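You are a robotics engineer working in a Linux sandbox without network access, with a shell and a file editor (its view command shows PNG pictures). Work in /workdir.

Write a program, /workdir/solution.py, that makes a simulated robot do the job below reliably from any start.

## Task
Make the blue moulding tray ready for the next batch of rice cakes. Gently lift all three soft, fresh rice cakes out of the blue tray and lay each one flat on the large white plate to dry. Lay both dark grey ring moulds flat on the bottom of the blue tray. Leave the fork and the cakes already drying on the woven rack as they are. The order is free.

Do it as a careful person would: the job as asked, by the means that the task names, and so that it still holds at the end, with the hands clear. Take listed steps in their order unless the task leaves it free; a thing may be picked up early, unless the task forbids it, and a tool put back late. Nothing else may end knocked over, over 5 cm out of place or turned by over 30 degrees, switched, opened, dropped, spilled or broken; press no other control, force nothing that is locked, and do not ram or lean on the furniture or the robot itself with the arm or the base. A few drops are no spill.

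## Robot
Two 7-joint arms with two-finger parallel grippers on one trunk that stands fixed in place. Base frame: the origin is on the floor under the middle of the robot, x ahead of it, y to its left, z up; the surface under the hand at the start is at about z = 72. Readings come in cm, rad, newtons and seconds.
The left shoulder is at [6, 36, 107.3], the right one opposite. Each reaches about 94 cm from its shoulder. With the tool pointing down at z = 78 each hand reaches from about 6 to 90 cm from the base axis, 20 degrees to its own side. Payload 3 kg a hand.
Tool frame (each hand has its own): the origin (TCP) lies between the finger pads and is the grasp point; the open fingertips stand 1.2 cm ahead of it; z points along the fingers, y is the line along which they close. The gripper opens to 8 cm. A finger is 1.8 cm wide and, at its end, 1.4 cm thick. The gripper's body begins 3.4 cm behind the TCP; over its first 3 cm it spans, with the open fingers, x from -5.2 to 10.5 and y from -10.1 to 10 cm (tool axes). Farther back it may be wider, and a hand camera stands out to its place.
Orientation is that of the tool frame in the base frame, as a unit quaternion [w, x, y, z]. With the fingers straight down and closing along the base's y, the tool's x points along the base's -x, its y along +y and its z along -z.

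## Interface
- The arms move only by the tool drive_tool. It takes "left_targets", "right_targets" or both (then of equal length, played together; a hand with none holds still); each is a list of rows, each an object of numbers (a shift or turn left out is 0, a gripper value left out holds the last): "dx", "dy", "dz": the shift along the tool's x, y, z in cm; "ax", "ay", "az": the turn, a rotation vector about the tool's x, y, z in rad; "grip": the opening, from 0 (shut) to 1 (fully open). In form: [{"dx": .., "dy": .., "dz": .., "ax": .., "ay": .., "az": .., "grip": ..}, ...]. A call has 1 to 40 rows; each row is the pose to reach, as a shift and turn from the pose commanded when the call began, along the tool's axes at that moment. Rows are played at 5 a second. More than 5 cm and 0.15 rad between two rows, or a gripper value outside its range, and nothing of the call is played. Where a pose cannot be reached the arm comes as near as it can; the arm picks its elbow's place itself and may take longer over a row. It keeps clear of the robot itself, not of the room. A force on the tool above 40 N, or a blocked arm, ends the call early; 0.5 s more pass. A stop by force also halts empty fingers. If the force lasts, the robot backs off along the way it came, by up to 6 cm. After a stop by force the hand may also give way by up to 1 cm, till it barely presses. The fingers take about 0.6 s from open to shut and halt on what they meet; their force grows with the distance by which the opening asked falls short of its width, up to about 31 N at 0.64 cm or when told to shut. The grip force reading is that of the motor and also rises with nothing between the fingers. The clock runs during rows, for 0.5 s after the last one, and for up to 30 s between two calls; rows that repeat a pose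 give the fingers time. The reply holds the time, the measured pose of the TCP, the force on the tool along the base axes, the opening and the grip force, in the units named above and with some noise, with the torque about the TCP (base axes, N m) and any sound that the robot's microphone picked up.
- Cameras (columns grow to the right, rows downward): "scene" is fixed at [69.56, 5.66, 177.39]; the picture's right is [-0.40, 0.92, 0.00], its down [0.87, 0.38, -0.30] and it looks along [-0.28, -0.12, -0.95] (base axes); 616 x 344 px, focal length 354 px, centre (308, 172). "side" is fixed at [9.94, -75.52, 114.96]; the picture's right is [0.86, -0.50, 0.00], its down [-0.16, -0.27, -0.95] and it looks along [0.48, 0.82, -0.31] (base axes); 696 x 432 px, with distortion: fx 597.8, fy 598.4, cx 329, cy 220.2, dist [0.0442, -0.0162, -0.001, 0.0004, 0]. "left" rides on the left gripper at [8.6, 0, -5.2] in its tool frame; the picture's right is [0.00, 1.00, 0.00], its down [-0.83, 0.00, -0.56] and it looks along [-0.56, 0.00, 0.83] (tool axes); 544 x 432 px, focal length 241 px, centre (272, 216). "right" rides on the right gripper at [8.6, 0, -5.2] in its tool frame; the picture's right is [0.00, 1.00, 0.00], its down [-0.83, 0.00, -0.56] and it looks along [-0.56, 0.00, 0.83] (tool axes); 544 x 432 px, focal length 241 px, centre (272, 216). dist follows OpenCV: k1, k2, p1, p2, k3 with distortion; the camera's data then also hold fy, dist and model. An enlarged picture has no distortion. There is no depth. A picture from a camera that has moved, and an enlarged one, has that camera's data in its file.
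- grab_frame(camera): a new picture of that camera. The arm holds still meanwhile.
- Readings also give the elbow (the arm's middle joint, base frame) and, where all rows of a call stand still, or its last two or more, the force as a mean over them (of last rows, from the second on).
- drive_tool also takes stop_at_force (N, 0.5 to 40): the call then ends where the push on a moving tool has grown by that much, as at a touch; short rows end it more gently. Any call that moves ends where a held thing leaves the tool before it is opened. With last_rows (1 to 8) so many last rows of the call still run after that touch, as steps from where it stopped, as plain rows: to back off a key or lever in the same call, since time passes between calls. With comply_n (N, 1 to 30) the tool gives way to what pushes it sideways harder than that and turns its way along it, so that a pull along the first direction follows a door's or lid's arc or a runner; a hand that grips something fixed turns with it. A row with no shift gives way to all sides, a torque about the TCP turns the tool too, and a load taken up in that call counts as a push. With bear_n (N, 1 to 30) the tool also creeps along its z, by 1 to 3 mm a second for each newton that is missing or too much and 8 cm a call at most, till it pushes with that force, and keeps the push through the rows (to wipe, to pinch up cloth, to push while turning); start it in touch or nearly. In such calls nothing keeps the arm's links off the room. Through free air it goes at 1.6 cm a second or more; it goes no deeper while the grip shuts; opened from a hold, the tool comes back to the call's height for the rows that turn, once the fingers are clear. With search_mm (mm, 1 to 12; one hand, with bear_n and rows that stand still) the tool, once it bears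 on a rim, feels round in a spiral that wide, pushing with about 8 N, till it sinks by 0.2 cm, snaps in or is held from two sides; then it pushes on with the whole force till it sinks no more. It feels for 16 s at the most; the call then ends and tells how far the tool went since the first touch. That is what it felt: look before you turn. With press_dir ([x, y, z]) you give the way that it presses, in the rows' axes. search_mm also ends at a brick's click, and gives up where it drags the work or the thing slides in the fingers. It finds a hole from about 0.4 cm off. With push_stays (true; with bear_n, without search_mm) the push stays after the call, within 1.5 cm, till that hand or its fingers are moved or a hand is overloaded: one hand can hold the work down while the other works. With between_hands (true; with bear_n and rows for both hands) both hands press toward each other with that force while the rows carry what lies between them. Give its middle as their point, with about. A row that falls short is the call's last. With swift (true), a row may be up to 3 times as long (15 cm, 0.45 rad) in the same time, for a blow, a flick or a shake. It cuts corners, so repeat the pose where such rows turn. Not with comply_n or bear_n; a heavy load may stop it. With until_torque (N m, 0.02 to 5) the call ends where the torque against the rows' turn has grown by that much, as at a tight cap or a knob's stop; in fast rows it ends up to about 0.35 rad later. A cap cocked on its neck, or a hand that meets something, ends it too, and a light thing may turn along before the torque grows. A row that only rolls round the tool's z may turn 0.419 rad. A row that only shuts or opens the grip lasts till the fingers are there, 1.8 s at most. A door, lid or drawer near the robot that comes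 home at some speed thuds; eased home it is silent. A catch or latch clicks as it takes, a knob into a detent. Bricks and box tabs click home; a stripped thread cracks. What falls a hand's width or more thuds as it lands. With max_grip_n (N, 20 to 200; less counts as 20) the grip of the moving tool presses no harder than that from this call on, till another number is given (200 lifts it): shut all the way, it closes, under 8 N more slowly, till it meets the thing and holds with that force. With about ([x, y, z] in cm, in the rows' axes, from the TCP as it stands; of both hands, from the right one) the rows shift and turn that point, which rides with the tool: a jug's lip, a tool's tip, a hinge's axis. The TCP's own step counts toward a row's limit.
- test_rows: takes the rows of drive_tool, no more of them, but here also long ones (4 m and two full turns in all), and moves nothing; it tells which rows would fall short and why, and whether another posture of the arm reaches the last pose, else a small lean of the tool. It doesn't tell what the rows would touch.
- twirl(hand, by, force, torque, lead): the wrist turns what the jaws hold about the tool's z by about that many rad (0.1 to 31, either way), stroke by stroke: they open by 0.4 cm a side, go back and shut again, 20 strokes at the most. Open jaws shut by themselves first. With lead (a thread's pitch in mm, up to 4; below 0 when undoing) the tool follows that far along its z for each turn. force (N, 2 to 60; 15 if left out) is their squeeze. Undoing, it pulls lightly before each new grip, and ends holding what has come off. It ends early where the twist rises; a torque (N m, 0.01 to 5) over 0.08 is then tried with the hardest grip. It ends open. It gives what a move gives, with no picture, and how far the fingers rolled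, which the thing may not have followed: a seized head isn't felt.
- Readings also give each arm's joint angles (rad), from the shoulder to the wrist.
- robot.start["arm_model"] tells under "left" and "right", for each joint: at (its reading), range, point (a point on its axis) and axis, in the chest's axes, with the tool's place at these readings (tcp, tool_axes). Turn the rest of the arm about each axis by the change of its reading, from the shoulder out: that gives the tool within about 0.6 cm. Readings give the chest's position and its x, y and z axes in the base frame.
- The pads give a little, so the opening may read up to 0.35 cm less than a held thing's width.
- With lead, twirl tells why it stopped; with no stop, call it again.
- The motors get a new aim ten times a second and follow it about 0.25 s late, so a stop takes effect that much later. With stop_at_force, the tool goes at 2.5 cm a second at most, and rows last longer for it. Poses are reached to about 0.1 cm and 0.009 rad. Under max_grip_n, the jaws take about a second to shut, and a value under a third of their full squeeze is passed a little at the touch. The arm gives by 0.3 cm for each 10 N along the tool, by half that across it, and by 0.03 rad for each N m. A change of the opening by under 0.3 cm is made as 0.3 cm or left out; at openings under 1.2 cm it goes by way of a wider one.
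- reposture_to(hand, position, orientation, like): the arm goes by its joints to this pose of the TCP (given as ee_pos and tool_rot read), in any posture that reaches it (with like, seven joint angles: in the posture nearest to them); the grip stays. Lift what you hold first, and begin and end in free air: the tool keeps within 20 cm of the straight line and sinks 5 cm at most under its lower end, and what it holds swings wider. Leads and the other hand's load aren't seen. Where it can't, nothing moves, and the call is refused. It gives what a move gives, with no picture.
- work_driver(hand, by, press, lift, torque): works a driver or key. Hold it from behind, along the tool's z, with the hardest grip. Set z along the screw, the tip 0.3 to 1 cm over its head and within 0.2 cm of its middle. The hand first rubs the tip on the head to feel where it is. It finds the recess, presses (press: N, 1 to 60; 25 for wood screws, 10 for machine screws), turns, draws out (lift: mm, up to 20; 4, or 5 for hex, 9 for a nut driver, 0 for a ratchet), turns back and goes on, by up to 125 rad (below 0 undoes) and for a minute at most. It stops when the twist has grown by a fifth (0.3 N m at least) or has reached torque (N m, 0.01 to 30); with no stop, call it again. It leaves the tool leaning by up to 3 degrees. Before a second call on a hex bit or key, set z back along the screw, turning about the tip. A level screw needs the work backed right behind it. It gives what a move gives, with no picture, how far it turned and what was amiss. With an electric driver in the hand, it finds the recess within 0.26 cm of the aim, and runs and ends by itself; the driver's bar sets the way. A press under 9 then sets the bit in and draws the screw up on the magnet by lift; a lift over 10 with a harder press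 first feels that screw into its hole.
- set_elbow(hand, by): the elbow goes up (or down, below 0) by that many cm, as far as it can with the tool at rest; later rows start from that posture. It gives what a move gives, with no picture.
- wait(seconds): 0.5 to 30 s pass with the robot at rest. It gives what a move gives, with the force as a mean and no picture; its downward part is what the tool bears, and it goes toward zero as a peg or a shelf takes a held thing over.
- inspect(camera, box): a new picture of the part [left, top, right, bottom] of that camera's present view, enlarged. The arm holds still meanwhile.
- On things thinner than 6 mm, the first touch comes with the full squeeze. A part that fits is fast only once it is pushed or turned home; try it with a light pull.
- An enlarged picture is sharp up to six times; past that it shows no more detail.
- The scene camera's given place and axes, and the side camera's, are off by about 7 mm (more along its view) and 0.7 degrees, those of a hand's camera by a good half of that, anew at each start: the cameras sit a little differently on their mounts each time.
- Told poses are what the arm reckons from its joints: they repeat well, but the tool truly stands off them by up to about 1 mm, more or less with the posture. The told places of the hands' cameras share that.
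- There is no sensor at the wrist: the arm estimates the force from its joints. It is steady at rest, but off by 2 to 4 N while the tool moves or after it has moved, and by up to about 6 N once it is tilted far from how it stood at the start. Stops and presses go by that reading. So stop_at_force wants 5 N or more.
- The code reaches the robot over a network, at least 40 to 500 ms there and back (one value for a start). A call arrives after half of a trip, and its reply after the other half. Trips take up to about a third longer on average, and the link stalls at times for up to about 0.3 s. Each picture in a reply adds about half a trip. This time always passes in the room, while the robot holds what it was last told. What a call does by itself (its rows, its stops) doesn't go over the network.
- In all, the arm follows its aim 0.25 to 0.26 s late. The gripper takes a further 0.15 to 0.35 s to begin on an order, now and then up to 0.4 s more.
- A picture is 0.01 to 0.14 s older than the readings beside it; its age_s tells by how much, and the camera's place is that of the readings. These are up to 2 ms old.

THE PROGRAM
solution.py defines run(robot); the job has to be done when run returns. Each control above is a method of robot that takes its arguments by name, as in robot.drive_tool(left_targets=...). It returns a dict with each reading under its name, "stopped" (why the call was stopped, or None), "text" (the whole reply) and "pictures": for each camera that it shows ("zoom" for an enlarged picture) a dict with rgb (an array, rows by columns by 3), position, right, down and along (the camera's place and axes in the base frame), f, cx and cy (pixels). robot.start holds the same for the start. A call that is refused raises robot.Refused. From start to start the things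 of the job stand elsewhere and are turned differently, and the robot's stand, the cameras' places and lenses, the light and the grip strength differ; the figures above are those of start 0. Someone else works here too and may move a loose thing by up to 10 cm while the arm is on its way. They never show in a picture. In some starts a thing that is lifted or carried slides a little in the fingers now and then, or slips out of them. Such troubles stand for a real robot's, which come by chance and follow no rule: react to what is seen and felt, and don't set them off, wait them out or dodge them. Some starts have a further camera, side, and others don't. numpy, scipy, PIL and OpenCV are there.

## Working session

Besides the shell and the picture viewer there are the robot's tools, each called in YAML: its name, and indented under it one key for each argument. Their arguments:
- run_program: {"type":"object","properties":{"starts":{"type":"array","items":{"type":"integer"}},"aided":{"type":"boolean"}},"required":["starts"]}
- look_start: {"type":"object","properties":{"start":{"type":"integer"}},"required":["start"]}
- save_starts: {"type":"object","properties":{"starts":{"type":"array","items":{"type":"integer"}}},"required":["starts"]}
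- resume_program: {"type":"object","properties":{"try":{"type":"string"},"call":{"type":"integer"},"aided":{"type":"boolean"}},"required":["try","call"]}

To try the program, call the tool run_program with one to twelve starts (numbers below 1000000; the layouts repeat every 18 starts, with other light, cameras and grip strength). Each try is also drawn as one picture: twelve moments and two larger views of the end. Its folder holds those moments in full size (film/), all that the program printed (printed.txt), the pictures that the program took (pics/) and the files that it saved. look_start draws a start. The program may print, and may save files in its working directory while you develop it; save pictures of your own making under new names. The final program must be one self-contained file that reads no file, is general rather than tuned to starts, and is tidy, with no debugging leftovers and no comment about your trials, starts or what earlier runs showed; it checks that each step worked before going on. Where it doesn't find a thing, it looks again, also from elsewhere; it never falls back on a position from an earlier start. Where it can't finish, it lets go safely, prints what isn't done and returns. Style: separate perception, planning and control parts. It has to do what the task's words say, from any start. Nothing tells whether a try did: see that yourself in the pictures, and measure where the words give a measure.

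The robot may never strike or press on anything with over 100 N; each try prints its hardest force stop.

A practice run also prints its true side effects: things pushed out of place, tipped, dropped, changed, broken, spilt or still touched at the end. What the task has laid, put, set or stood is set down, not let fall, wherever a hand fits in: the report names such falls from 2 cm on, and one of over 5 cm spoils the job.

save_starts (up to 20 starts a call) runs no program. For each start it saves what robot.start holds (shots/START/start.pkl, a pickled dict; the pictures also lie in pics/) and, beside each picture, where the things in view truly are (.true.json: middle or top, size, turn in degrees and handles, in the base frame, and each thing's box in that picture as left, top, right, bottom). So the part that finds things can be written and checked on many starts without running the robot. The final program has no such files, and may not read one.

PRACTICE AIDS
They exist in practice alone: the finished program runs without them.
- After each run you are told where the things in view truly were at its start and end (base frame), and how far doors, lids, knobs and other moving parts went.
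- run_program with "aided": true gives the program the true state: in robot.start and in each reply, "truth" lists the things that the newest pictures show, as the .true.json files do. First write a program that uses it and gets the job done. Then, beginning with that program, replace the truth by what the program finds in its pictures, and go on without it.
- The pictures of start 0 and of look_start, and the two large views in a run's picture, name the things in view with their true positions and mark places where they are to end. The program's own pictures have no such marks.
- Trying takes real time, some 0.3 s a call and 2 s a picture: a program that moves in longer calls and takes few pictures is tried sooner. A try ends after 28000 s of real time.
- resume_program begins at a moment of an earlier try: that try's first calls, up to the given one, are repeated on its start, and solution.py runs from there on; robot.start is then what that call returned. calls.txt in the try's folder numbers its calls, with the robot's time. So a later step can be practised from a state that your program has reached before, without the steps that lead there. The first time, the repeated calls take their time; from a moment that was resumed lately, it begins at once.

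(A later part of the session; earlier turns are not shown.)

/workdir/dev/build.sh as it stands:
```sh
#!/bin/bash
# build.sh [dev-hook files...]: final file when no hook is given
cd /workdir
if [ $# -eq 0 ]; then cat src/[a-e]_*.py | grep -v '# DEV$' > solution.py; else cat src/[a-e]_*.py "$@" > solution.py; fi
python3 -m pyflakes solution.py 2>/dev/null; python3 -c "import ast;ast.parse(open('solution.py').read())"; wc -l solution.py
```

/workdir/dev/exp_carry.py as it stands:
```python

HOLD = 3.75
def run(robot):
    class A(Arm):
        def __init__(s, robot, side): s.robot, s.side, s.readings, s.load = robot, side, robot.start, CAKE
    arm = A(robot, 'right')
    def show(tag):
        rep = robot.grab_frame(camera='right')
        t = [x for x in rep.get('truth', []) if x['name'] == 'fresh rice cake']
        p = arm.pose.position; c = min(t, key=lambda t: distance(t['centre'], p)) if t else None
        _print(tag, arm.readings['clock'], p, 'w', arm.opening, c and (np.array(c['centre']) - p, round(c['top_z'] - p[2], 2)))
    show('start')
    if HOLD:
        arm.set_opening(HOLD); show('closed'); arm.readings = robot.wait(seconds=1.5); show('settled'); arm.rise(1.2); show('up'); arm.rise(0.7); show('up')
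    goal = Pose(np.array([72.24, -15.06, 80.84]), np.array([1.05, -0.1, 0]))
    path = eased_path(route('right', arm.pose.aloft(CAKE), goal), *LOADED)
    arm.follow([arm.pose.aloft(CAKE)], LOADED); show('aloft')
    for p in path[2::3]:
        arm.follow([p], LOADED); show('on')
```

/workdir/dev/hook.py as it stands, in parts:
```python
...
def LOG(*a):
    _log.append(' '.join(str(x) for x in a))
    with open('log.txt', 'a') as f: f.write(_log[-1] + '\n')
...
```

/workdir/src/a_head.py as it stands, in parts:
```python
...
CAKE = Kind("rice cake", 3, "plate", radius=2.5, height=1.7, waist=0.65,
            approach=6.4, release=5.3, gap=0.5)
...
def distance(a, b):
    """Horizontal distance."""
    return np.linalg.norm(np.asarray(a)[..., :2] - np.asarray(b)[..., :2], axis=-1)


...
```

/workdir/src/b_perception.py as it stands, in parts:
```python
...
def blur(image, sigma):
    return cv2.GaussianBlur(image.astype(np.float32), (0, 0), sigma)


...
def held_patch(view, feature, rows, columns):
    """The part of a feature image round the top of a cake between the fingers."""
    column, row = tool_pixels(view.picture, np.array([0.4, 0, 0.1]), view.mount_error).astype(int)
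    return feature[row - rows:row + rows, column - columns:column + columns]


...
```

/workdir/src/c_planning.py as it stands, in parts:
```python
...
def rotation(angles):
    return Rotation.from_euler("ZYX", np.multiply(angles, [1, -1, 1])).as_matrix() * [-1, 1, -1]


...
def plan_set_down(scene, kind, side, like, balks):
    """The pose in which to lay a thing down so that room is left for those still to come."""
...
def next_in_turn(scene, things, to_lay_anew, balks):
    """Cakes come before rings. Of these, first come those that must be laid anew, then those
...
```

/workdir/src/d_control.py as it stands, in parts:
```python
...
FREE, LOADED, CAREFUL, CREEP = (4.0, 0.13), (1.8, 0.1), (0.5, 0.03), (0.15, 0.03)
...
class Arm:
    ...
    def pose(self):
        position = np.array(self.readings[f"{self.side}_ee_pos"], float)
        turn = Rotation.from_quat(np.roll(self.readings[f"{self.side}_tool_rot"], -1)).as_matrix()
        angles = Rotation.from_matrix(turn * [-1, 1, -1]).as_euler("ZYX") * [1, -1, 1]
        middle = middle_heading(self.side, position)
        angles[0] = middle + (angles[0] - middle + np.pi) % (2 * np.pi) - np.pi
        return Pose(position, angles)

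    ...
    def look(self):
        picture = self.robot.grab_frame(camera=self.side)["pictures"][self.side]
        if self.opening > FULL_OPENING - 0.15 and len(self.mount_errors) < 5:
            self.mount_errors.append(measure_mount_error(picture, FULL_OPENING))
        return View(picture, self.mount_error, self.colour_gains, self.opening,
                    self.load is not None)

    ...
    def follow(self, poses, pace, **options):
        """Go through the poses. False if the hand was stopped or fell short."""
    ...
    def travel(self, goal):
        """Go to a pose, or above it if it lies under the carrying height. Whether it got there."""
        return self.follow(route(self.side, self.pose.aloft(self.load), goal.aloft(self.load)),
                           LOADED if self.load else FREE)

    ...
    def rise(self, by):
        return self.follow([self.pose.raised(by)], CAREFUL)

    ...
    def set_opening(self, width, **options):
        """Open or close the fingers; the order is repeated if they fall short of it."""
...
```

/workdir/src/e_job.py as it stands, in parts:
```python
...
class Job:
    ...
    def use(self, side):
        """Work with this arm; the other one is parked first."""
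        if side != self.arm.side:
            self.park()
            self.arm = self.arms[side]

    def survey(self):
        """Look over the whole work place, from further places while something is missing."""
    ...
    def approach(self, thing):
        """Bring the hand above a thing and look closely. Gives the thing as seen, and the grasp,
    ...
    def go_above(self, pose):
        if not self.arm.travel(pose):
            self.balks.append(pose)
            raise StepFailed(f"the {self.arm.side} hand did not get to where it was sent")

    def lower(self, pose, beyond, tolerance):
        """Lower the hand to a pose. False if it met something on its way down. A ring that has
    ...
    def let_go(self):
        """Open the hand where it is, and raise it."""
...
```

resume_program:
  try: "064_start165"
  call: 66
  aided: true

```text
start 165: the program ran to its end; ended at 169 s after 58 calls; force stops 0; side effects: fresh cake is still touched; picture: runs/069_start165/film.png
truly, at the start (base frame, cm): fresh rice cake middle [38.3, -8.2, 73.0]; dinner plate middle [74.3, -12.0, 73.4], turned 34.0 degrees; fresh rice cake middle [44.4, -10.2, 73.0]; fresh rice cake middle [43.7, 0.1, 73.0]; ring mould middle [66.1, 12.5, 72.6], turned 147.0 degrees; blue tray top [38.8, -3.0, 72.3], turned -89.0 degrees; ring mould middle [79.6, 13.2, 72.8], turned -127.0 degrees; drying rice cake middle [67.0, 23.6, 72.7], turned 154.0 degrees; drying rice cake middle [60.7, 23.1, 72.7], turned 67.0 degrees; drying rice cake middle [72.4, 23.7, 72.8], turned -113.0 degrees; drying rice cake middle [67.1, 29.2, 72.7], turned -110.0 degrees; drying rice cake middle [60.6, 29.0, 72.7], turned -154.0 degrees; drying rice cake middle [72.3, 28.9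, 72.8], turned -97.0 degrees; drying rice cake middle [54.4, 24.3, 72.7], turned -82.0 degrees; drying rice cake middle [77.7, 23.7, 72.8], turned 64.0 degrees; drying rice cake middle [67.0, 34.6, 72.7], turned -11.0 degrees
truly, at the end (base frame, cm): fresh rice cake middle [72.1, -8.8, 73.4]; dinner plate middle [74.3, -12.0, 73.4], turned 34.0 degrees; fresh rice cake middle [44.4, -10.3, 74.7]; fresh rice cake middle [78.0, -12.0, 73.5]; ring mould middle [66.1, 12.5, 72.6], turned 147.0 degrees; blue tray top [38.9, -2.9, 72.3], turned -89.0 degrees; ring mould middle [79.6, 13.2, 72.8], turned -127.0 degrees; blue moulding tray middle [38.9, -2.9, 74.6], turned -89.0 degrees; fork middle [35.1, 3.1, 72.9], turned -64.0 degrees; steel bowl middle [43.3, -38.1, 66.6], turned -90.0 degrees; plain tin lid middle [43.6, -38.8, 63.9], turned -89.0 degrees; drying rice cake middle [62.3, 47.5, 72.7], turned -69.0 degrees; drying rice cake middle [61.4, 41.4, 72.7], turned 97.0 degrees; drying rice cake middle [55.9, 47.8, 72.7], turned -121.0 degrees; drying rice cake middle [55.0, 41.6, 72.8], turned 173.0 degrees; drying rice cake middle [67.4, 41.7, 72.7], turned -29.0 degrees
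('to', 4.9, 6) 2.1s w 4.90 f 0.1 | 4.88 4.88 4.88 4.88 4.88 4.88 | 5.4s w 4.90 f 0.0
('to', 4.5, 8) 1.5s w 4.51 f 0.0 | 4.48 4.48 4.48 4.49 4.48 4.48 4.48 4.48 | 5.6s w 4.50 f 0.0
('to', 4.05, 14) 2.0s w 4.04 f 0.1 | 4.01 4.01 4.01 4.01 4.01 4.01 4.01 4.01 4.01 4.01 4.01 4.01 4.01 4.01 | 7.9s w 4.04 f 0.1
('up', 1.9) 4.04 sag -0.30
('up', -1.9) 4.04 sag -0.02
('to', 3.75, 14) 2.1s w 3.58 f 1.2 | 3.57 3.65 3.64 3.65 3.64 3.64 3.64 3.64 3.64 3.64 3.64 3.64 3.64 3.64 | 8.3s w 3.67 f 0.2
('up', 1.9) 3.67 sag -0.15
```

```bash
cd /workdir; sed -i "s/^HOLD = None/HOLD = 3.75/" dev/exp_carry.py; dev/build.sh dev/hook.py dev/exp_carry.py
```

```text
1451 solution.py
```

resume_program:
  try: "064_start165"
  call: 68
  aided: true

```text
start 165: the program ran to its end; ended at 163 s after 23 calls; force stops 0; side effects: fresh cake is still touched; picture: runs/070_start165/film.png
truly, at the start (base frame, cm): fresh rice cake middle [38.3, -8.2, 73.0]; dinner plate middle [74.3, -12.0, 73.4], turned 34.0 degrees; fresh rice cake middle [44.4, -10.2, 73.0]; fresh rice cake middle [43.7, 0.1, 73.0]; ring mould middle [66.1, 12.5, 72.6], turned 147.0 degrees; blue tray top [38.8, -3.0, 72.3], turned -89.0 degrees; ring mould middle [79.6, 13.2, 72.8], turned -127.0 degrees; drying rice cake middle [67.0, 23.6, 72.7], turned 154.0 degrees; drying rice cake middle [60.7, 23.1, 72.7], turned 67.0 degrees; drying rice cake middle [72.4, 23.7, 72.8], turned -113.0 degrees; drying rice cake middle [67.1, 29.2, 72.7], turned -110.0 degrees; drying rice cake middle [60.6, 29.0, 72.7], turned -154.0 degrees; drying rice cake middle [72.3, 28.9, 72.8], turned -97.0 degrees; drying rice cake middle [54.4, 24.3, 72.7], turned -82.0 degrees; drying rice cake middle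 [77.7, 23.7, 72.8], turned 64.0 degrees; drying rice cake middle [67.0, 34.6, 72.7], turned -11.0 degrees
truly, at the end (base frame, cm): fresh rice cake middle [72.1, -8.8, 73.4]; dinner plate middle [74.3, -12.0, 73.4], turned 34.0 degrees; fresh rice cake middle [71.9, -15.1, 79.9]; fresh rice cake middle [78.0, -12.0, 73.5]; ring mould middle [66.1, 12.5, 72.6], turned 147.0 degrees; blue tray top [38.9, -3.0, 72.3], turned -89.0 degrees; ring mould middle [79.6, 13.2, 72.8], turned -127.0 degrees; stained tin lid middle [69.8, -34.8, 65.7], turned -88.0 degrees; drying rice cake middle [62.3, 47.5, 72.7], turned -69.0 degrees; drying rice cake middle [61.4, 41.4, 72.7], turned 97.0 degrees; drying rice cake middle [55.9, 47.8, 72.7], turned -121.0 degrees; drying rice cake middle [55.0, 41.6, 72.8], turned 173.0 degrees; drying rice cake middle [67.4, 41.7, 72.7], turned -29.0 degrees; drying rice cake middle [60.4, 53.3, 72.7], turned 142.0 degrees; drying rice cake middle [67.9, 47.7, 72.7], turned -148.0 degrees; drying rice cake middle [60.3, 35.2, 72.7], turned -164.0 degrees
start 137.6 [ 44.29 -10.18  73.64] w 4.04 (array([ 0.11, -0.02, -0.64]), np.float64(0.46))
closed 139.6 [ 44.29 -10.18  73.65] w 3.58 (array([ 0.11, -0.02, -0.65]), np.float64(0.45))
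settled 142.2 [ 44.29 -10.18  73.65] w 3.67 (array([ 0.11, -0.02, -0.65]), np.float64(0.45))
up 144.6 [ 44.23 -10.15  74.8 ] w 3.67 (array([ 0.07, -0.05, -0.8 ]), np.float64(0.4))
up 146.6 [ 44.27 -10.16  75.57] w 3.67 (array([ 0.03, -0.04, -0.87]), np.float64(0.33))
aloft 148.8 [ 44.26 -10.22  80.7 ] w 3.67 (array([ 0.04, -0.08, -0.9 ]), np.float64(0.3))
on 150.9 [ 46.88 -10.62  80.85] w 3.67 (array([ 0.02, -0.08, -0.85]), np.float64(0.35))
on 153.2 [ 52.19 -11.43  80.84] w 3.67 (array([ 0.01, -0.17, -0.84]), np.float64(0.36))
on 155.7 [ 57.36 -12.52  80.86] w 3.67 (array([ 0.04, -0.08, -0.86]), np.float64(0.24))
on 158.0 [ 62.6  -13.4   80.78] w 3.67 (array([ 0.  , -0.1 , -0.88]), np.float64(0.32))
on 160.2 [ 67.82 -14.24  80.89] w 3.67 (array([-0.02, -0.06, -0.89]), np.float64(0.31))
on 162.6 [ 71.87 -14.97  80.79] w 3.67 (array([ 0.03, -0.13, -0.89]), np.float64(0.31))
```

```bash
cd /workdir; cat dev/exp_crush.py dev/exp_dent.py | head -60; for f in runs/00[1-9]*/solution.py runs/01*/solution.py runs/02*/solution.py; do d=$(dirname $f); if grep -q "def cake_truth\|crush" $f; then echo -n "$d "; fi; done
```

```text
def _run(robot):
    job = Job(robot); job.use('right'); arm = job.arm; r = robot.r
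    def cake_truth(xy):
        rep = r.grab_frame(camera='right')
        c = min((t for t in rep['truth'] if t['name'] == 'fresh rice cake'), key=lambda t: distance(t['centre'], xy))
        return {k: v for k, v in c.items() if k not in ('name', 'box')}
    job.survey()
    xy = job.scene.dishes['plate'].xy
    w = {72: 3.2, 75: 2.4, 65: 1.2}[min((72, 75, 65), key=lambda x: abs(x - xy[0]))]
    things = [t for t in job.waiting() if t.kind is CAKE and t.support == 'tray']
    thing = next_in_turn(job.scene, things, [], [])
    thing, pose = job.approach(thing)
    arm.set_opening(CAKE.approach); job.go_above(pose); job.lower(pose, 0.7, 0.6)
    _print('before', cake_truth(pose.position))
    for x in np.arange(4.8, w - 0.01, -0.4):
        arm.set_opening(x)
        rs = [r.wait(seconds=0.5) for _ in range(2)]
        _print(round(x, 1), 'read', rs[-1]['right_width'], 'force', [x['right_finger_force'] for x in rs], rs[-1]['text'][-60:].replace('\n', '|') if 'sound' in rs[-1]['text'] else '')
    _print('held', cake_truth(pose.position))
    arm.set_opening(6.4); r.wait(seconds=2)
    _print('after', cake_truth(pose.position))
    arm.rise(3); arm.follow([arm.pose.aloft()], LOADED); arm.set_opening(8); arm.look(); job.park()

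def _run(robot):
    job = Job(robot); job.use('right'); arm = job.arm; r = robot.r
    def cake_truth(xy):
        rep = r.grab_frame(camera='right')
        c = min((t for t in rep['truth'] if t['name'] == 'fresh rice cake'), key=lambda t: distance(t['centre'], xy))
        return {k: v for k, v in c.items() if k not in ('name', 'box')}
    job.survey()
    things = [t for t in job.waiting() if t.kind is CAKE and t.support == 'tray']
    thing = next_in_turn(job.scene, things, [], [])
    thing, pose = job.approach(thing)
    arm.set_opening(CAKE.approach); job.lower(pose, 0.7, 0.6)
    _print('before', cake_truth(pose.position))
    for w in WIDTHS:
        arm.set_opening(w)
        rs = [r.wait(seconds=0.5) for _ in range(6)]
        _print(w, 'read', rs[-1]['right_width'], 'force', [x['right_finger_force'] for x in rs])
        r.grab_frame(camera='right')
    _print('held', cake_truth(pose.position))
    arm.set_opening(6.4); r.wait(seconds=2)
    _print('after', cake_truth(pose.position))
    arm.rise(3); arm.follow([arm.pose.aloft()], LOADED); arm.set_opening(8); arm.look(); job.park()
WIDTHS = [4.8, 4.4, 4.05, 3.7, 3.35, 3.0]
runs/008_start19 runs/008_start20 runs/008_start21 runs/008_start22 runs/008_start24 runs/008_start25 runs/008_start26 runs/008_start28 runs/025_start91 
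```

```bash
cd /workdir; for f in $(grep -l "^before" runs/*/printed.txt); do echo "== $f"; cut -c1-220 $f; done; sed -n 1,40p dev/exp_grip.py | cut -c1-200
```

```text
== runs/025_start91/printed.txt
before {'centre': [38.7, -4.9, 73.0], 'corners': [[41.2, -5.0, 72.7], [37.7, -2.5, 73.2], [36.1, -5.0, 72.8], [38.5, -7.4, 73.3]], 'top_z': 74.1}
4.8 read 4.79 force [0.0, 0.0, 0.0, 0.0, 0.1, 0.0]
4.4 read 4.34 force [0.1, 0.2, 0.2, 0.1, 0.6, 0.2]
4.05 read 3.95 force [0.1, 0.6, 0.1, 0.0, 0.4, 0.4]
3.7 read 3.67 force [0.0, 0.6, 0.8, 0.8, 0.1, 0.5]
3.35 read 3.29 force [0.2, 1.0, 0.0, 0.2, 0.5, 0.2]
3.0 read 2.9 force [0.7, 0.1, 0.9, 0.7, 0.6, 0.0]
held {'centre': [38.7, -4.9, 73.0], 'corners': [[40.9, -3.9, 72.8], [36.7, -3.5, 72.3], [36.6, -6.4, 73.3], [40.2, -6.6, 72.3]], 'top_z': 74.1}
after {'centre': [38.7, -4.9, 73.0], 'corners': [[40.8, -3.9, 72.8], [36.7, -3.5, 72.3], [36.7, -6.5, 73.3], [39.8, -7.0, 72.7]], 'top_z': 74.1}
== runs/051_start160/printed.txt
before {'centre': [38.7, -4.9, 73.0], 'corners': [[41.2, -5.0, 72.7], [37.7, -2.4, 73.2], [36.1, -5.0, 72.8], [38.5, -7.4, 73.3]], 'top_z': 74.1}
4.8 read 4.8 force [0.2, 0.0] 
4.4 read 4.23 force [0.5, 0.2] 
4.0 read 3.93 force [0.4, 0.7] 
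3.6 read 3.45 force [0.6, 0.3] 
3.2 read 3.06 force [0.3, 0.2] 
held {'centre': [38.7, -4.9, 73.0], 'corners': [[40.4, -6.4, 73.3], [40.8, -3.9, 72.8], [36.1, -4.0, 72.9], [36.6, -6.4, 73.3]], 'top_z': 74.2}
after {'centre': [38.7, -4.9, 73.0], 'corners': [[40.4, -6.4, 73.3], [40.8, -3.9, 72.8], [36.1, -4.0, 72.9], [36.6, -6.5, 73.3]], 'top_z': 74.1}
== runs/051_start162/printed.txt
before {'centre': [38.7, 5.2, 73.0], 'corners': [[41.2, 5.1, 72.7], [37.7, 7.6, 73.2], [36.1, 5.0, 72.8], [38.6, 2.6, 73.3]], 'top_z': 74.1}
4.8 read 4.8 force [0.3, 0.0] 
4.4 read 4.32 force [0.4, 0.5] 
4.0 read 4.02 force [0.8, 0.1] 
3.6 read 3.54 force [0.2, 1.0] 
3.2 read 3.15 force [0.5, 0.1] 
2.8 read 2.76 force [0.1, 0.5] 
2.4 read 2.4 force [0.7, 0.8] 
2.0 read 2.01 force [1.3, 0.4] 
1.6 read 1.56 force [1.5, 1.4] 
1.2 read 1.23 force [2.3, 2.7] 
held {'centre': [38.7, 5.1, 73.0], 'corners': [[41.4, 4.7, 72.4], [40.7, 6.1, 72.8], [36.1, 5.9, 72.9], [36.4, 4.1, 72.8]], 'top_z': 74.2}
after {'centre': [38.7, 5.1, 73.0], 'corners': [[41.3, 4.7, 72.4], [40.7, 6.1, 72.8], [36.2, 5.9, 72.9], [36.4, 4.1, 72.8]], 'top_z': 74.1}
== runs/051_start163/printed.txt
before {'centre': [38.7, -4.9, 73.0], 'corners': [[41.2, -5.0, 72.7], [37.7, -2.4, 73.2], [36.1, -5.0, 72.8], [38.5, -7.4, 73.3]], 'top_z': 74.1}
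4.8 read 4.8 force [0.2, 0.2] 
4.4 read 4.42 force [0.0, 0.0] 
4.0 read 4.04 force [0.0, 0.0] 
3.6 read 3.64 force [0.2, 0.3] 
3.2 read 3.19 force [0.1, 0.4] 
2.8 read 2.84 force [0.8, 0.5] 
2.4 read 2.4 force [0.3, 0.3] 
held {'centre': [38.7, -5.0, 73.0], 'corners': [[40.8, -5.8, 72.9], [40.8, -3.9, 72.8], [36.1, -4.1, 72.9], [36.7, -6.4, 73.3]], 'top_z': 74.1}
after {'centre': [38.7, -5.0, 73.0], 'corners': [[40.3, -6.3, 73.2], [40.7, -3.9, 72.8], [36.1, -4.1, 72.9], [36.7, -6.5, 73.3]], 'top_z': 74.1}

def _run(robot):
    r = robot.r
    def d(rows, **k):
        rep = r.drive_tool(right_targets=rows, **k); return rep['right_width']
    for mode in ('one', 'two', 'four', 'ramp', 'onemax', 'twostep', 'fourmax'):
        out = []
        for rep in range(4):
            d([{'grip': 0.8}] * 2)
            g = 4.05 / 8
            if mode == 'one': a = d([{'grip': g}])
            if mode == 'two': a = d([{'grip': g}] * 2)
            if mode == 'four': a = d([{'grip': g}] * 4)
            if mode == 'ramp': a = d([{'grip': x} for x in np.linspace(0.8, g, 6)[1:]] + [{'grip': g}])
            if mode == 'onemax': a = d([{'grip': g}], max_grip_n=20)
            if mode == 'twostep': d([{'grip': 4.7 / 8}]); a = d([{'grip': g}])
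            if mode == 'fourmax': a = d([{'grip': g}] * 4, max_grip_n=20)
            b = r.wait(seconds=0.5)['right_width']
            c = d([{'dz': -0.5}, {'dz': -1}])
            e = d([{'dz': 0.5}, {'dz': 1}])
            out.append((a, b, c, e))
        _print(mode, out)
```

```bash
cd /workdir; cat > dev/exp_sag.py <<'E'

def _ncc(a, b):
    l = cv2.matchTemplate(held_patch(b, blur(b.light, 1.0), 50, 45), held_patch(a, blur(a.light, 1.0), 20, 30), cv2.TM_CCOEFF_NORMED)
    s = np.unravel_index(l.argmax(), l.shape) - np.array(l.shape) // 2
    return round(float(l.max()), 2), int(s[0]), int(s[1])
VARIANTS = [4.05, 4.25, 4.4]
def _run(robot):
    seed = int(abs(robot.start['right_ee_pos'][0] * 100 + robot.start['left_ee_pos'][1] * 1000))
    job = Job(robot); job.use('right'); r = robot.r
    last = {}
    g = r.grab_frame
    def grab(camera):
        last['rep'] = g(camera=camera); return last['rep']
    class R:
        def __getattr__(s, k): return grab if k == 'grab_frame' else getattr(r, k)
    robot.r = R()
    def truth(xy):
        return min((t for t in last['rep']['truth'] if t['name'] == 'fresh rice cake'), key=lambda t: distance(t['centre'], xy), default={'centre': [0, 0, 0]})
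    done = []
    for k in range(3):
        job.survey()
        things = [t for t in job.scene.things if t.kind is CAKE and t.support == 'tray' and all(distance(t.xy, d) > 3 for d in done)]
        if not things: break
        thing = next_in_turn(job.scene, things, [], [])
        try: thing, pose = job.approach(thing)
        except StepFailed as e:
            LOG('fail', e); continue
        arm = job.arm; done.append(thing.xy)
        v = VARIANTS[(k + seed) % len(VARIANTS)]
        arm.set_opening(CAKE.approach); job.go_above(pose); job.lower(pose, 0.7, 0.6)
        job.scene.things.remove(thing); arm.load = CAKE
        W = []
        arm.set_opening(v + 0.45); W.append(arm.opening); t0 = arm.readings['clock']; arm.set_opening(v); W.append(arm.opening); dt = arm.readings['clock'] - t0
        z0 = arm.pose.position[2]; a = arm.look(); c1 = truth(thing.xy); off = (np.array(c1['centre']) - arm.pose.position) @ rotation(pose.angles)
        rel = lambda: round(float(truth(arm.pose.position)['centre'][2] - arm.pose.position[2] - (c1['centre'][2] - z0)), 2)
        arm.rise(1.2); W.append(arm.opening); b = arm.look(); S = [rel()]; arm.rise(0.7); c = arm.look(); S.append(rel())
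        N = [_ncc(a, b), _ncc(a, c), _ncc(b, c)]
        if S[-1] > -1.2:
            try: p = plan_set_down(job.scene, CAKE, arm.side, pose.angles, [])
            except StepFailed: p = pose
            for goal in (p, pose, p):
                arm.travel(goal); d = arm.look(); S.append(rel()); N.append(_ncc(c, d))
                if S[-1] < -2: break
            else:
                arm.follow([p], CAREFUL, stop_at_force=10)
        LOG('RESULT', v, 'W', W, '%.1fs' % dt, 'pitch %.1f' % pose.angles[1], 'off', off, 'S', S, 'N', N)
        job.let_go()
E
dev/build.sh dev/hook.py dev/exp_sag.py
```

```text
1479 solution.py
```

run_program:
  starts: [165,164,177,166,152,157,118,174,96,167]
  aided: true

```text
start 165: the program ran to its end; ended at 181 s after 86 calls; force stops 0; side effects: none; picture: runs/071_start165/film.png
truly, at the start (base frame, cm): fresh rice cake middle [38.3, -8.2, 73.0]; dinner plate middle [74.3, -12.0, 73.4], turned 34.0 degrees; fresh rice cake middle [44.4, -10.2, 73.0]; fresh rice cake middle [43.7, 0.1, 73.0]; ring mould middle [66.1, 12.5, 72.6], turned 147.0 degrees; blue tray top [38.8, -3.0, 72.3], turned -89.0 degrees; ring mould middle [79.6, 13.2, 72.8], turned -127.0 degrees; drying rice cake middle [67.0, 23.6, 72.7], turned 154.0 degrees; drying rice cake middle [60.7, 23.1, 72.7], turned 67.0 degrees; drying rice cake middle [72.4, 23.7, 72.8], turned -113.0 degrees; drying rice cake middle [67.1, 29.2, 72.7], turned -110.0 degrees; drying rice cake middle [60.6, 29.0, 72.7], turned -154.0 degrees; drying rice cake middle [72.3, 28.9, 72.8], turned -97.0 degrees; drying rice cake middle [54.4, 24.3, 72.7], turned -82.0 degrees; drying rice cake middle [77.7, 23.7, 72.8], turned 64.0 degrees; drying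 rice cake middle [67.0, 34.6, 72.7], turned -11.0 degrees
truly, at the end (base frame, cm): fresh rice cake middle [72.1, -8.8, 73.4]; dinner plate middle [74.3, -12.0, 73.4], turned 34.0 degrees; fresh rice cake middle [72.2, -15.2, 73.4]; fresh rice cake middle [78.0, -11.9, 73.5]; ring mould middle [66.1, 12.5, 72.6], turned 147.0 degrees; blue tray top [38.9, -2.9, 72.3], turned -89.0 degrees; ring mould middle [79.6, 13.2, 72.8], turned -127.0 degrees; stained tin lid middle [69.8, -34.8, 65.7], turned -88.0 degrees; drying rice cake middle [62.3, 47.5, 72.7], turned -69.0 degrees; drying rice cake middle [61.4, 41.4, 72.7], turned 97.0 degrees; drying rice cake middle [55.9, 47.8, 72.7], turned -121.0 degrees; drying rice cake middle [55.0, 41.6, 72.8], turned 173.0 degrees; drying rice cake middle [67.4, 41.7, 72.7], turned -29.0 degrees; drying rice cake middle [60.4, 53.3, 72.7], turned 142.0 degrees; drying rice cake middle [67.9, 47.7, 72.7], turned -148.0 degrees; drying rice cake middle [60.3, 35.2, 72.7], turned -164.0 degrees

start 164: the program ran to its end; ended at 186 s after 78 calls; force stops 0; side effects: none; picture: runs/071_start164/film.png
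truly, at the start (base frame, cm): fresh rice cake middle [34.6, -6.7, 73.1]; dinner plate middle [77.3, -8.7, 73.5], turned 166.0 degrees; fresh rice cake middle [28.6, -4.7, 73.0]; fresh rice cake middle [29.4, -15.1, 73.2]; ring mould middle [59.0, 13.2, 72.6], turned 149.0 degrees; blue tray top [34.2, -11.9, 72.5], turned 92.0 degrees; ring mould middle [71.8, 13.5, 72.6], turned -8.0 degrees; fork middle [38.1, -17.8, 73.1], turned 117.0 degrees; blue moulding tray middle [34.2, -11.9, 74.8], turned 92.0 degrees; drying rice cake middle [55.7, 23.1, 72.7], turned 67.0 degrees; drying rice cake middle [49.4, 24.3, 72.7], turned -82.0 degrees; steel bowl middle [38.3, -38.1, 66.6], turned -90.0 degrees; drying rice cake middle [55.6, 29.0, 72.7], turned -154.0 degrees; drying rice cake middle [62.0, 23.6, 72.7], turned 154.0 degrees; drying rice cake middle [43.5, 25.5, 72.8], turned 43.0 degrees; drying rice cake middle [49.2, 30.1, 72.7], turned 144.0 degrees
truly, at the end (base frame, cm): fresh rice cake middle [78.4, -5.3, 73.5]; dinner plate middle [77.3, -8.7, 73.5], turned 166.0 degrees; fresh rice cake middle [79.2, -12.0, 73.5]; fresh rice cake middle [29.6, -15.0, 73.2]; ring mould middle [59.0, 13.2, 72.6], turned 149.0 degrees; blue tray top [34.4, -11.7, 72.5], turned 92.0 degrees; ring mould middle [71.8, 13.5, 72.6], turned -8.0 degrees; stained tin lid middle [64.8, -34.8, 65.7], turned -88.0 degrees; drying rice cake middle [57.3, 47.5, 72.7], turned -69.0 degrees; drying rice cake middle [62.4, 41.7, 72.7], turned -29.0 degrees; drying rice cake middle [62.9, 47.7, 72.7], turned -148.0 degrees; drying rice cake middle [56.4, 41.4, 72.7], turned 97.0 degrees; drying rice cake middle [68.1, 47.0, 72.8], turned -69.0 degrees; drying rice cake middle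 [67.8, 41.8, 72.7], turned -161.0 degrees; drying rice cake middle [61.7, 53.3, 72.8], turned 67.0 degrees; drying rice cake middle [55.4, 53.3, 72.7], turned 142.0 degrees

start 177: the program ran to its end; ended at 169 s after 86 calls; force stops 0; side effects: none; picture: runs/071_start177/film.png
truly, at the start (base frame, cm): fresh rice cake middle [38.3, -3.2, 73.0]; dinner plate middle [70.4, -4.8, 73.2], turned 89.0 degrees; fresh rice cake middle [44.4, -5.2, 73.0]; fresh rice cake middle [43.7, 5.1, 73.0]; ring mould middle [64.2, 16.4, 72.6], turned 153.0 degrees; blue tray top [38.9, 2.0, 72.3], turned -89.0 degrees; ring mould middle [73.0, 18.0, 72.6], turned -90.0 degrees; drying rice cake middle [60.7, 28.1, 72.7], turned 67.0 degrees; drying rice cake middle [67.0, 28.6, 72.7], turned 154.0 degrees; drying rice cake middle [60.6, 34.0, 72.7], turned -154.0 degrees; drying rice cake middle [54.4, 29.3, 72.7], turned -82.0 degrees; drying rice cake middle [67.1, 34.2, 72.7], turned -110.0 degrees; drying rice cake middle [72.4, 28.7, 72.8], turned -113.0 degrees; drying rice cake middle [54.2, 35.0, 72.7], turned 144.0 degrees; drying rice cake middle [72.3, 33.9, 72.8], turned -97.0 degrees; drying rice cake middle [67.0, 39.6, 72.7], turned -11.0 degrees
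truly, at the end (base frame, cm): fresh rice cake middle [68.7, -1.5, 73.3]; dinner plate middle [70.4, -4.8, 73.2], turned 89.0 degrees; fresh rice cake middle [68.8, -7.8, 73.3]; fresh rice cake middle [74.4, -4.6, 73.3]; ring mould middle [64.2, 16.4, 72.6], turned 153.0 degrees; blue tray top [38.9, 2.1, 72.3], turned -89.0 degrees; ring mould middle [73.0, 18.0, 72.6], turned -90.0 degrees; stained tin lid middle [69.8, -29.8, 65.7], turned -88.0 degrees; blue moulding tray middle [38.9, 2.1, 74.6], turned -89.0 degrees; drying rice cake middle [61.4, 46.4, 72.7], turned 97.0 degrees; drying rice cake middle [60.3, 40.2, 72.7], turned -164.0 degrees; drying rice cake middle [55.0, 46.6, 72.8], turned 173.0 degrees; drying rice cake middle [54.1, 40.9, 72.7], turned -48.0 degrees; drying rice cake middle [67.4, 46.7, 72.7], turned -29.0 degrees; drying rice cake middle [62.3, 52.5, 72.7], turned -69.0 degrees; drying rice cake middle [67.0, 39.6, 72.7], turned -11.0 degrees

start 166: the program ran to its end; ended at 218 s after 89 calls; force stops 0; side effects: none; picture: runs/071_start166/film.png
truly, at the start (base frame, cm): fresh rice cake middle [38.3, -3.2, 73.0]; dinner plate middle [76.9, -5.1, 73.4], turned -105.0 degrees; fresh rice cake middle [44.4, -5.2, 73.0]; fresh rice cake middle [43.7, 5.1, 73.0]; ring mould middle [59.6, 18.1, 72.6], turned -129.0 degrees; blue tray top [38.8, 2.1, 72.3], turned -89.0 degrees; ring mould middle [77.4, 18.0, 72.6], turned -71.0 degrees; drying rice cake middle [60.7, 28.1, 72.7], turned 67.0 degrees; drying rice cake middle [67.0, 28.6, 72.7], turned 154.0 degrees; drying rice cake middle [60.6, 34.0, 72.7], turned -154.0 degrees; drying rice cake middle [67.1, 34.2, 72.7], turned -110.0 degrees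; drying rice cake middle [54.4, 29.3, 72.7], turned -82.0 degrees; drying rice cake middle [72.4, 28.7, 72.8], turned -113.0 degrees; drying rice cake middle [72.3, 33.9, 72.8], turned -97.0 degrees; drying rice cake middle [54.2, 35.1, 72.7], turned 144.0 degrees; drying rice cake middle [67.0, 39.7, 72.7], turned -11.0 degrees
truly, at the end (base frame, cm): fresh rice cake middle [85.4, -3.4, 73.5]; dinner plate middle [84.1, 0.2, 73.5], turned -108.0 degrees; fresh rice cake middle [82.1, 4.0, 73.6]; fresh rice cake middle [76.6, -1.2, 74.3]; ring mould middle [59.6, 18.1, 72.6], turned -129.0 degrees; blue tray top [38.9, 2.0, 72.3], turned -89.0 degrees; ring mould middle [77.4, 18.0, 72.6], turned -71.0 degrees; drying rice cake middle [77.7, 28.7, 72.8], turned 64.0 degrees; drying rice cake middle [72.4, 28.7, 72.8], turned -113.0 degrees; drying rice cake middle [67.0, 28.6, 72.7], turned 154.0 degrees; drying rice cake middle [77.5, 34.1, 72.7], turned 10.0 degrees; drying rice cake middle [72.3, 33.9, 72.8], turned -97.0 degrees; drying rice cake middle [60.7, 28.1, 72.7], turned 67.0 degrees; drying rice cake middle [67.1, 34.2, 72.7], turned -110.0 degrees; drying rice cake middle [77.7, 39.5, 72.7], turned 160.0 degrees; drying rice cake middle [72.3, 39.2, 72.8], turned 6.0 degrees

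start 152: the program ran to its end; ended at 137 s after 73 calls; force stops 0; side effects: none; picture: runs/071_start152/film.png
truly, at the start (base frame, cm): fresh rice cake middle [34.1, -11.3, 73.1]; dinner plate middle [77.5, -8.2, 73.5], turned -16.0 degrees; fresh rice cake middle [33.4, -18.3, 73.2]; fresh rice cake middle [42.6, -15.6, 73.2]; ring mould middle [74.9, 15.2, 72.8], turned -102.0 degrees; blue tray top [39.2, -11.2, 72.4], turned -175.0 degrees; ring mould middle [64.8, 14.4, 72.6], turned 118.0 degrees; blue moulding tray middle [39.2, -11.2, 74.7], turned -175.0 degrees; fork middle [44.8, -6.8, 73.0], turned -149.0 degrees; drying rice cake middle [55.7, 23.1, 72.7], turned 67.0 degrees; steel bowl middle [38.3, -38.1, 66.6], turned -90.0 degrees; drying rice cake middle [62.0, 23.6, 72.7], turned 154.0 degrees; drying rice cake middle [49.4, 24.3, 72.7], turned -82.0 degrees; drying rice cake middle [67.4, 23.7, 72.8], turned -113.0 degrees; drying rice cake middle [55.6, 29.0, 72.7], turned -154.0 degrees; stained tin lid middle [64.8, -34.8, 65.7], turned -88.0 degrees
truly, at the end (base frame, cm): fresh rice cake middle [34.4, -11.2, 73.1]; dinner plate middle [77.5, -8.2, 73.5], turned -16.0 degrees; fresh rice cake middle [33.1, -17.9, 73.2]; fresh rice cake middle [78.3, -4.9, 73.6]; ring mould middle [74.9, 15.2, 72.8], turned -102.0 degrees; blue tray top [39.3, -11.1, 72.4], turned -174.0 degrees; ring mould middle [64.8, 14.4, 72.6], turned 118.0 degrees; drying rice cake middle [57.3, 47.5, 72.7], turned -69.0 degrees; drying rice cake middle [62.4, 41.7, 72.7], turned -29.0 degrees; drying rice cake middle [62.9, 47.7, 72.7], turned -148.0 degrees; drying rice cake middle [56.4, 41.4, 72.7], turned 97.0 degrees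; drying rice cake middle [68.1, 47.0, 72.8], turned -69.0 degrees; drying rice cake middle [61.7, 53.3, 72.8], turned 67.0 degrees; stained tin lid middle [64.8, -34.8, 65.7], turned -88.0 degrees; drying rice cake middle [67.8, 41.8, 72.7], turned -161.0 degrees; drying rice cake middle [55.4, 53.3, 72.7], turned 142.0 degrees

start 157: the program ran to its end; ended at 190 s after 85 calls; force stops 0; side effects: none; picture: runs/071_start157/film.png
truly, at the start (base frame, cm): fresh rice cake middle [32.1, -4.2, 73.3]; dinner plate middle [76.2, -8.3, 73.4], turned 105.0 degrees; fresh rice cake middle [30.1, -10.3, 73.3]; fresh rice cake middle [40.9, -9.2, 73.2]; ring mould middle [50.9, 16.9, 72.6], turned -179.0 degrees; blue tray top [37.7, -4.5, 72.5], turned -177.0 degrees; ring mould middle [67.2, 14.0, 72.6], turned 80.0 degrees; drying rice cake middle [48.5, 25.5, 72.8], turned 43.0 degrees; drying rice cake middle [54.4, 24.3, 72.7], turned -82.0 degrees; drying rice cake middle [42.6, 24.7, 72.7], turned 112.0 degrees; drying rice cake middle [49.0, 31.1, 72.7], turned -156.0 degrees; drying rice cake middle [54.2, 30.0, 72.7], turned 144.0 degrees; drying rice cake middle [43.6, 30.9, 72.7], turned -108.0 degrees; drying rice cake middle [60.7, 23.1, 72.7], turned 67.0 degrees; drying rice cake middle [60.6, 29.0, 72.7], turned -154.0 degrees; drying rice cake middle [36.9, 23.7, 72.7], turned 157.0 degrees
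truly, at the end (base frame, cm): fresh rice cake middle [74.6, -5.3, 73.4]; dinner plate middle [76.2, -8.3, 73.4], turned 105.0 degrees; fresh rice cake middle [74.3, -11.6, 73.4]; fresh rice cake middle [80.0, -8.4, 73.5]; ring mould middle [50.9, 16.9, 72.6], turned -179.0 degrees; blue tray top [37.7, -4.5, 72.5], turned -177.0 degrees; ring mould middle [67.2, 14.0, 72.6], turned 80.0 degrees; stained tin lid middle [69.8, -34.8, 65.7], turned -88.0 degrees; drying rice cake middle [62.3, 47.5, 72.7], turned -69.0 degrees; drying rice cake middle [61.4, 41.4, 72.7], turned 97.0 degrees; drying rice cake middle [55.9, 47.8, 72.7], turned -121.0 degrees; drying rice cake middle [55.0, 41.6, 72.8], turned 173.0 degrees; drying rice cake middle [67.4, 41.7, 72.7], turned -29.0 degrees; drying rice cake middle [60.4, 53.3, 72.7], turned 142.0 degrees; drying rice cake middle [67.9, 47.7, 72.7], turned -148.0 degrees; drying rice cake middle [60.3, 35.2, 72.7], turned -164.0 degrees

start 118: the program ran to its end; ended at 162 s after 81 calls; force stops 0; side effects: fresh cake tipped; fresh cake was dropped, not set down; fresh rice cake was let fall 5 cm into its place; picture: runs/071_start118/film.png
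truly, at the start (base frame, cm): fresh rice cake middle [38.3, -8.2, 73.0]; dinner plate middle [76.3, -10.2, 73.4], turned -98.0 degrees; fresh rice cake middle [44.4, -10.2, 73.0]; fresh rice cake middle [43.7, 0.1, 73.0]; ring mould middle [61.2, 11.0, 72.6], turned 44.0 degrees; blue tray top [38.8, -3.0, 72.3], turned -89.0 degrees; ring mould middle [76.8, 13.3, 72.6], turned 20.0 degrees; drying rice cake middle [54.4, 24.3, 72.7], turned -82.0 degrees; drying rice cake middle [48.5, 25.5, 72.8], turned 43.0 degrees; drying rice cake middle [54.2, 30.0, 72.7], turned 144.0 degrees; drying rice cake middle [60.7, 23.1, 72.7], turned 67.0 degrees; drying rice cake middle [60.6, 29.0, 72.7], turned -154.0 degrees; drying rice cake middle [49.0, 31.1, 72.7], turned -156.0 degrees; drying rice cake middle [42.6, 24.7, 72.7], turned 112.0 degrees; drying rice cake middle [54.1, 35.9, 72.7], turned -48.0 degrees; drying rice cake middle [43.6, 30.9, 72.7], turned -108.0 degrees
truly, at the end (base frame, cm): fresh rice cake middle [74.2, -7.0, 73.4]; dinner plate middle [76.3, -10.2, 73.4], turned -98.0 degrees; fresh rice cake middle [57.4, -8.8, 73.0]; fresh rice cake middle [79.8, -10.1, 73.5]; ring mould middle [61.2, 11.0, 72.6], turned 44.0 degrees; blue tray top [38.9, -2.9, 72.3], turned -89.0 degrees; ring mould middle [76.8, 13.3, 72.6], turned 20.0 degrees; stained tin lid middle [69.8, -34.8, 65.7], turned -88.0 degrees; drying rice cake middle [62.3, 47.5, 72.7], turned -69.0 degrees; drying rice cake middle [61.4, 41.4, 72.7], turned 97.0 degrees; drying rice cake middle [55.9, 47.8, 72.7], turned -121.0 degrees; drying rice cake middle [55.0, 41.6, 72.8], turned 173.0 degrees; drying rice cake middle [67.4, 41.7, 72.7], turned -29.0 degrees; drying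 rice cake middle [60.4, 53.3, 72.7], turned 142.0 degrees; drying rice cake middle [67.9, 47.7, 72.7], turned -148.0 degrees; drying rice cake middle [60.3, 35.2, 72.7], turned -164.0 degrees

start 174: the program ran to its end; ended at 164 s after 78 calls; force stops 0; side effects: none; picture: runs/071_start174/film.png
truly, at the start (base frame, cm): fresh rice cake middle [34.9, 2.8, 73.0]; dinner plate middle [79.0, -13.3, 73.5], turned 101.0 degrees; fresh rice cake middle [28.9, 4.9, 73.0]; fresh rice cake middle [29.4, -5.4, 73.0]; ring mould middle [55.6, 8.1, 72.6], turned 37.0 degrees; blue tray top [34.3, -2.4, 72.3], turned 90.0 degrees; ring mould middle [72.8, 13.0, 72.6], turned 165.0 degrees; drying rice cake middle [62.0, 34.6, 72.7], turned -11.0 degrees; drying rice cake middle [62.1, 29.2, 72.7], turned -110.0 degrees; drying rice cake middle [55.6, 29.0, 72.7], turned -154.0 degrees; drying rice cake middle [55.3, 35.2, 72.7], turned -164.0 degrees; drying rice cake middle [67.3, 34.2, 72.8], turned 6.0 degrees; drying rice cake middle [67.3, 28.9, 72.8], turned -97.0 degrees; drying rice cake middle [62.0, 23.6, 72.7], turned 154.0 degrees; drying rice cake middle [55.7, 23.1, 72.7], turned 67.0 degrees; drying rice cake middle [56.4, 41.4, 72.7], turned 97.0 degrees
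truly, at the end (base frame, cm): fresh rice cake middle [81.7, -15.6, 73.4]; dinner plate middle [79.0, -13.3, 73.5], turned 101.0 degrees; fresh rice cake middle [28.9, 5.0, 73.0]; fresh rice cake middle [80.0, -9.7, 73.5]; ring mould middle [55.6, 8.1, 72.6], turned 37.0 degrees; blue tray top [34.3, -2.3, 72.3], turned 90.0 degrees; ring mould middle [72.8, 13.0, 72.6], turned 165.0 degrees; blue moulding tray middle [34.3, -2.3, 74.6], turned 90.0 degrees; fork middle [38.0, -8.4, 72.9], turned 115.0 degrees; drying rice cake middle [26.3, 23.0, 72.8], turned 130.0 degrees; drying rice cake middle [31.9, 23.7, 72.7], turned 157.0 degrees; drying rice cake middle [37.6, 24.7, 72.7], turned 112.0 degrees; drying rice cake middle [27.6, 28.5, 72.8], turned -177.0 degrees; drying rice cake middle [33.2, 29.4, 72.7], turned -80.0 degrees; drying rice cake middle [43.5, 25.5, 72.8], turned 43.0 degrees; drying rice cake middle [38.6, 30.9, 72.7], turned -108.0 degrees

start 96: the program ran to its end; ended at 167 s after 86 calls; force stops 0; side effects: none; picture: runs/071_start96/film.png
truly, at the start (base frame, cm): fresh rice cake middle [33.3, -13.2, 73.0]; dinner plate middle [69.9, -15.5, 73.4], turned 49.0 degrees; fresh rice cake middle [39.4, -15.2, 73.0]; fresh rice cake middle [38.7, -4.9, 73.0]; ring mould middle [60.5, 9.3, 72.6], turned -169.0 degrees; blue tray top [33.8, -8.0, 72.3], turned -89.0 degrees; ring mould middle [69.6, 9.1, 72.6], turned 162.0 degrees; drying rice cake middle [49.4, 19.3, 72.7], turned -82.0 degrees; drying rice cake middle [49.2, 25.1, 72.7], turned 144.0 degrees; drying rice cake middle [55.7, 18.1, 72.7], turned 67.0 degrees; drying rice cake middle [55.6, 24.0, 72.7], turned -154.0 degrees; drying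 rice cake middle [43.5, 20.5, 72.8], turned 43.0 degrees; drying rice cake middle [44.0, 26.1, 72.7], turned -156.0 degrees; drying rice cake middle [49.0, 30.9, 72.7], turned -48.0 degrees; drying rice cake middle [55.3, 30.2, 72.7], turned -164.0 degrees; drying rice cake middle [62.0, 18.6, 72.7], turned 154.0 degrees
truly, at the end (base frame, cm): fresh rice cake middle [68.0, -12.2, 73.4]; dinner plate middle [69.9, -15.5, 73.4], turned 49.0 degrees; fresh rice cake middle [68.1, -18.4, 73.4]; fresh rice cake middle [73.7, -15.3, 73.5]; ring mould middle [60.5, 9.3, 72.6], turned -169.0 degrees; blue tray top [33.9, -7.7, 72.3], turned -89.0 degrees; ring mould middle [69.6, 9.1, 72.6], turned 162.0 degrees; stained tin lid middle [64.8, -39.8, 65.7], turned -88.0 degrees; drying rice cake middle [61.7, 48.3, 72.8], turned 67.0 degrees; drying rice cake middle [57.3, 42.5, 72.7], turned -69.0 degrees; drying rice cake middle [62.9, 42.7, 72.7], turned -148.0 degrees; drying rice cake middle [55.4, 48.3, 72.7], turned 142.0 degrees; drying rice cake middle [67.1, 48.1, 72.7], turned 179.0 degrees; drying rice cake middle [68.1, 42.0, 72.8], turned -69.0 degrees; drying rice cake middle [62.4, 36.7, 72.7], turned -29.0 degrees; drying rice cake middle [56.4, 36.4, 72.7], turned 97.0 degrees

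start 167: the program ran to its end; ended at 177 s after 81 calls; force stops 0; side effects: none; picture: runs/071_start167/film.png
truly, at the start (base frame, cm): fresh rice cake middle [40.1, -3.6, 73.1]; dinner plate middle [90.6, -12.2, 73.4], turned 121.0 degrees; fresh rice cake middle [33.9, -1.6, 73.0]; fresh rice cake middle [34.9, -12.1, 73.1]; ring mould middle [57.9, 12.0, 72.6], turned 75.0 degrees; blue tray top [39.7, -9.0, 72.4], turned 91.0 degrees; ring mould middle [75.4, 13.9, 72.6], turned -58.0 degrees; drying rice cake middle [54.4, 24.3, 72.7], turned -82.0 degrees; drying rice cake middle [54.2, 30.0, 72.7], turned 144.0 degrees; drying rice cake middle [48.5, 25.5, 72.8], turned 43.0 degrees; drying rice cake middle [49.0, 31.1, 72.7], turned -156.0 degrees; drying rice cake middle [60.6, 29.0, 72.7], turned -154.0 degrees; drying rice cake middle [60.7, 23.1, 72.7], turned 67.0 degrees; drying rice cake middle [54.1, 35.9, 72.7], turned -48.0 degrees; drying rice cake middle [42.6, 24.7, 72.7], turned 112.0 degrees; drying rice cake middle [43.6, 30.9, 72.7], turned -108.0 degrees
truly, at the end (base frame, cm): fresh rice cake middle [91.8, -15.7, 73.4]; dinner plate middle [90.6, -12.2, 73.4], turned 121.0 degrees; fresh rice cake middle [33.9, -1.7, 73.0]; fresh rice cake middle [90.7, -8.2, 73.4]; ring mould middle [57.9, 12.0, 72.6], turned 75.0 degrees; blue tray top [39.7, -9.0, 72.4], turned 91.0 degrees; ring mould middle [75.4, 13.9, 72.6], turned -58.0 degrees; blue moulding tray middle [39.7, -8.9, 74.7], turned 91.0 degrees; fork middle [43.2, -15.1, 73.1], turned 115.0 degrees; drying rice cake middle [31.3, 23.0, 72.8], turned 130.0 degrees; drying rice cake middle [36.9, 23.7, 72.7], turned 157.0 degrees; drying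 rice cake middle [42.6, 24.7, 72.7], turned 112.0 degrees; drying rice cake middle [32.6, 28.5, 72.8], turned -177.0 degrees; drying rice cake middle [48.5, 25.5, 72.8], turned 43.0 degrees; drying rice cake middle [38.2, 29.4, 72.7], turned -80.0 degrees; drying rice cake middle [62.3, 47.5, 72.7], turned -69.0 degrees
```

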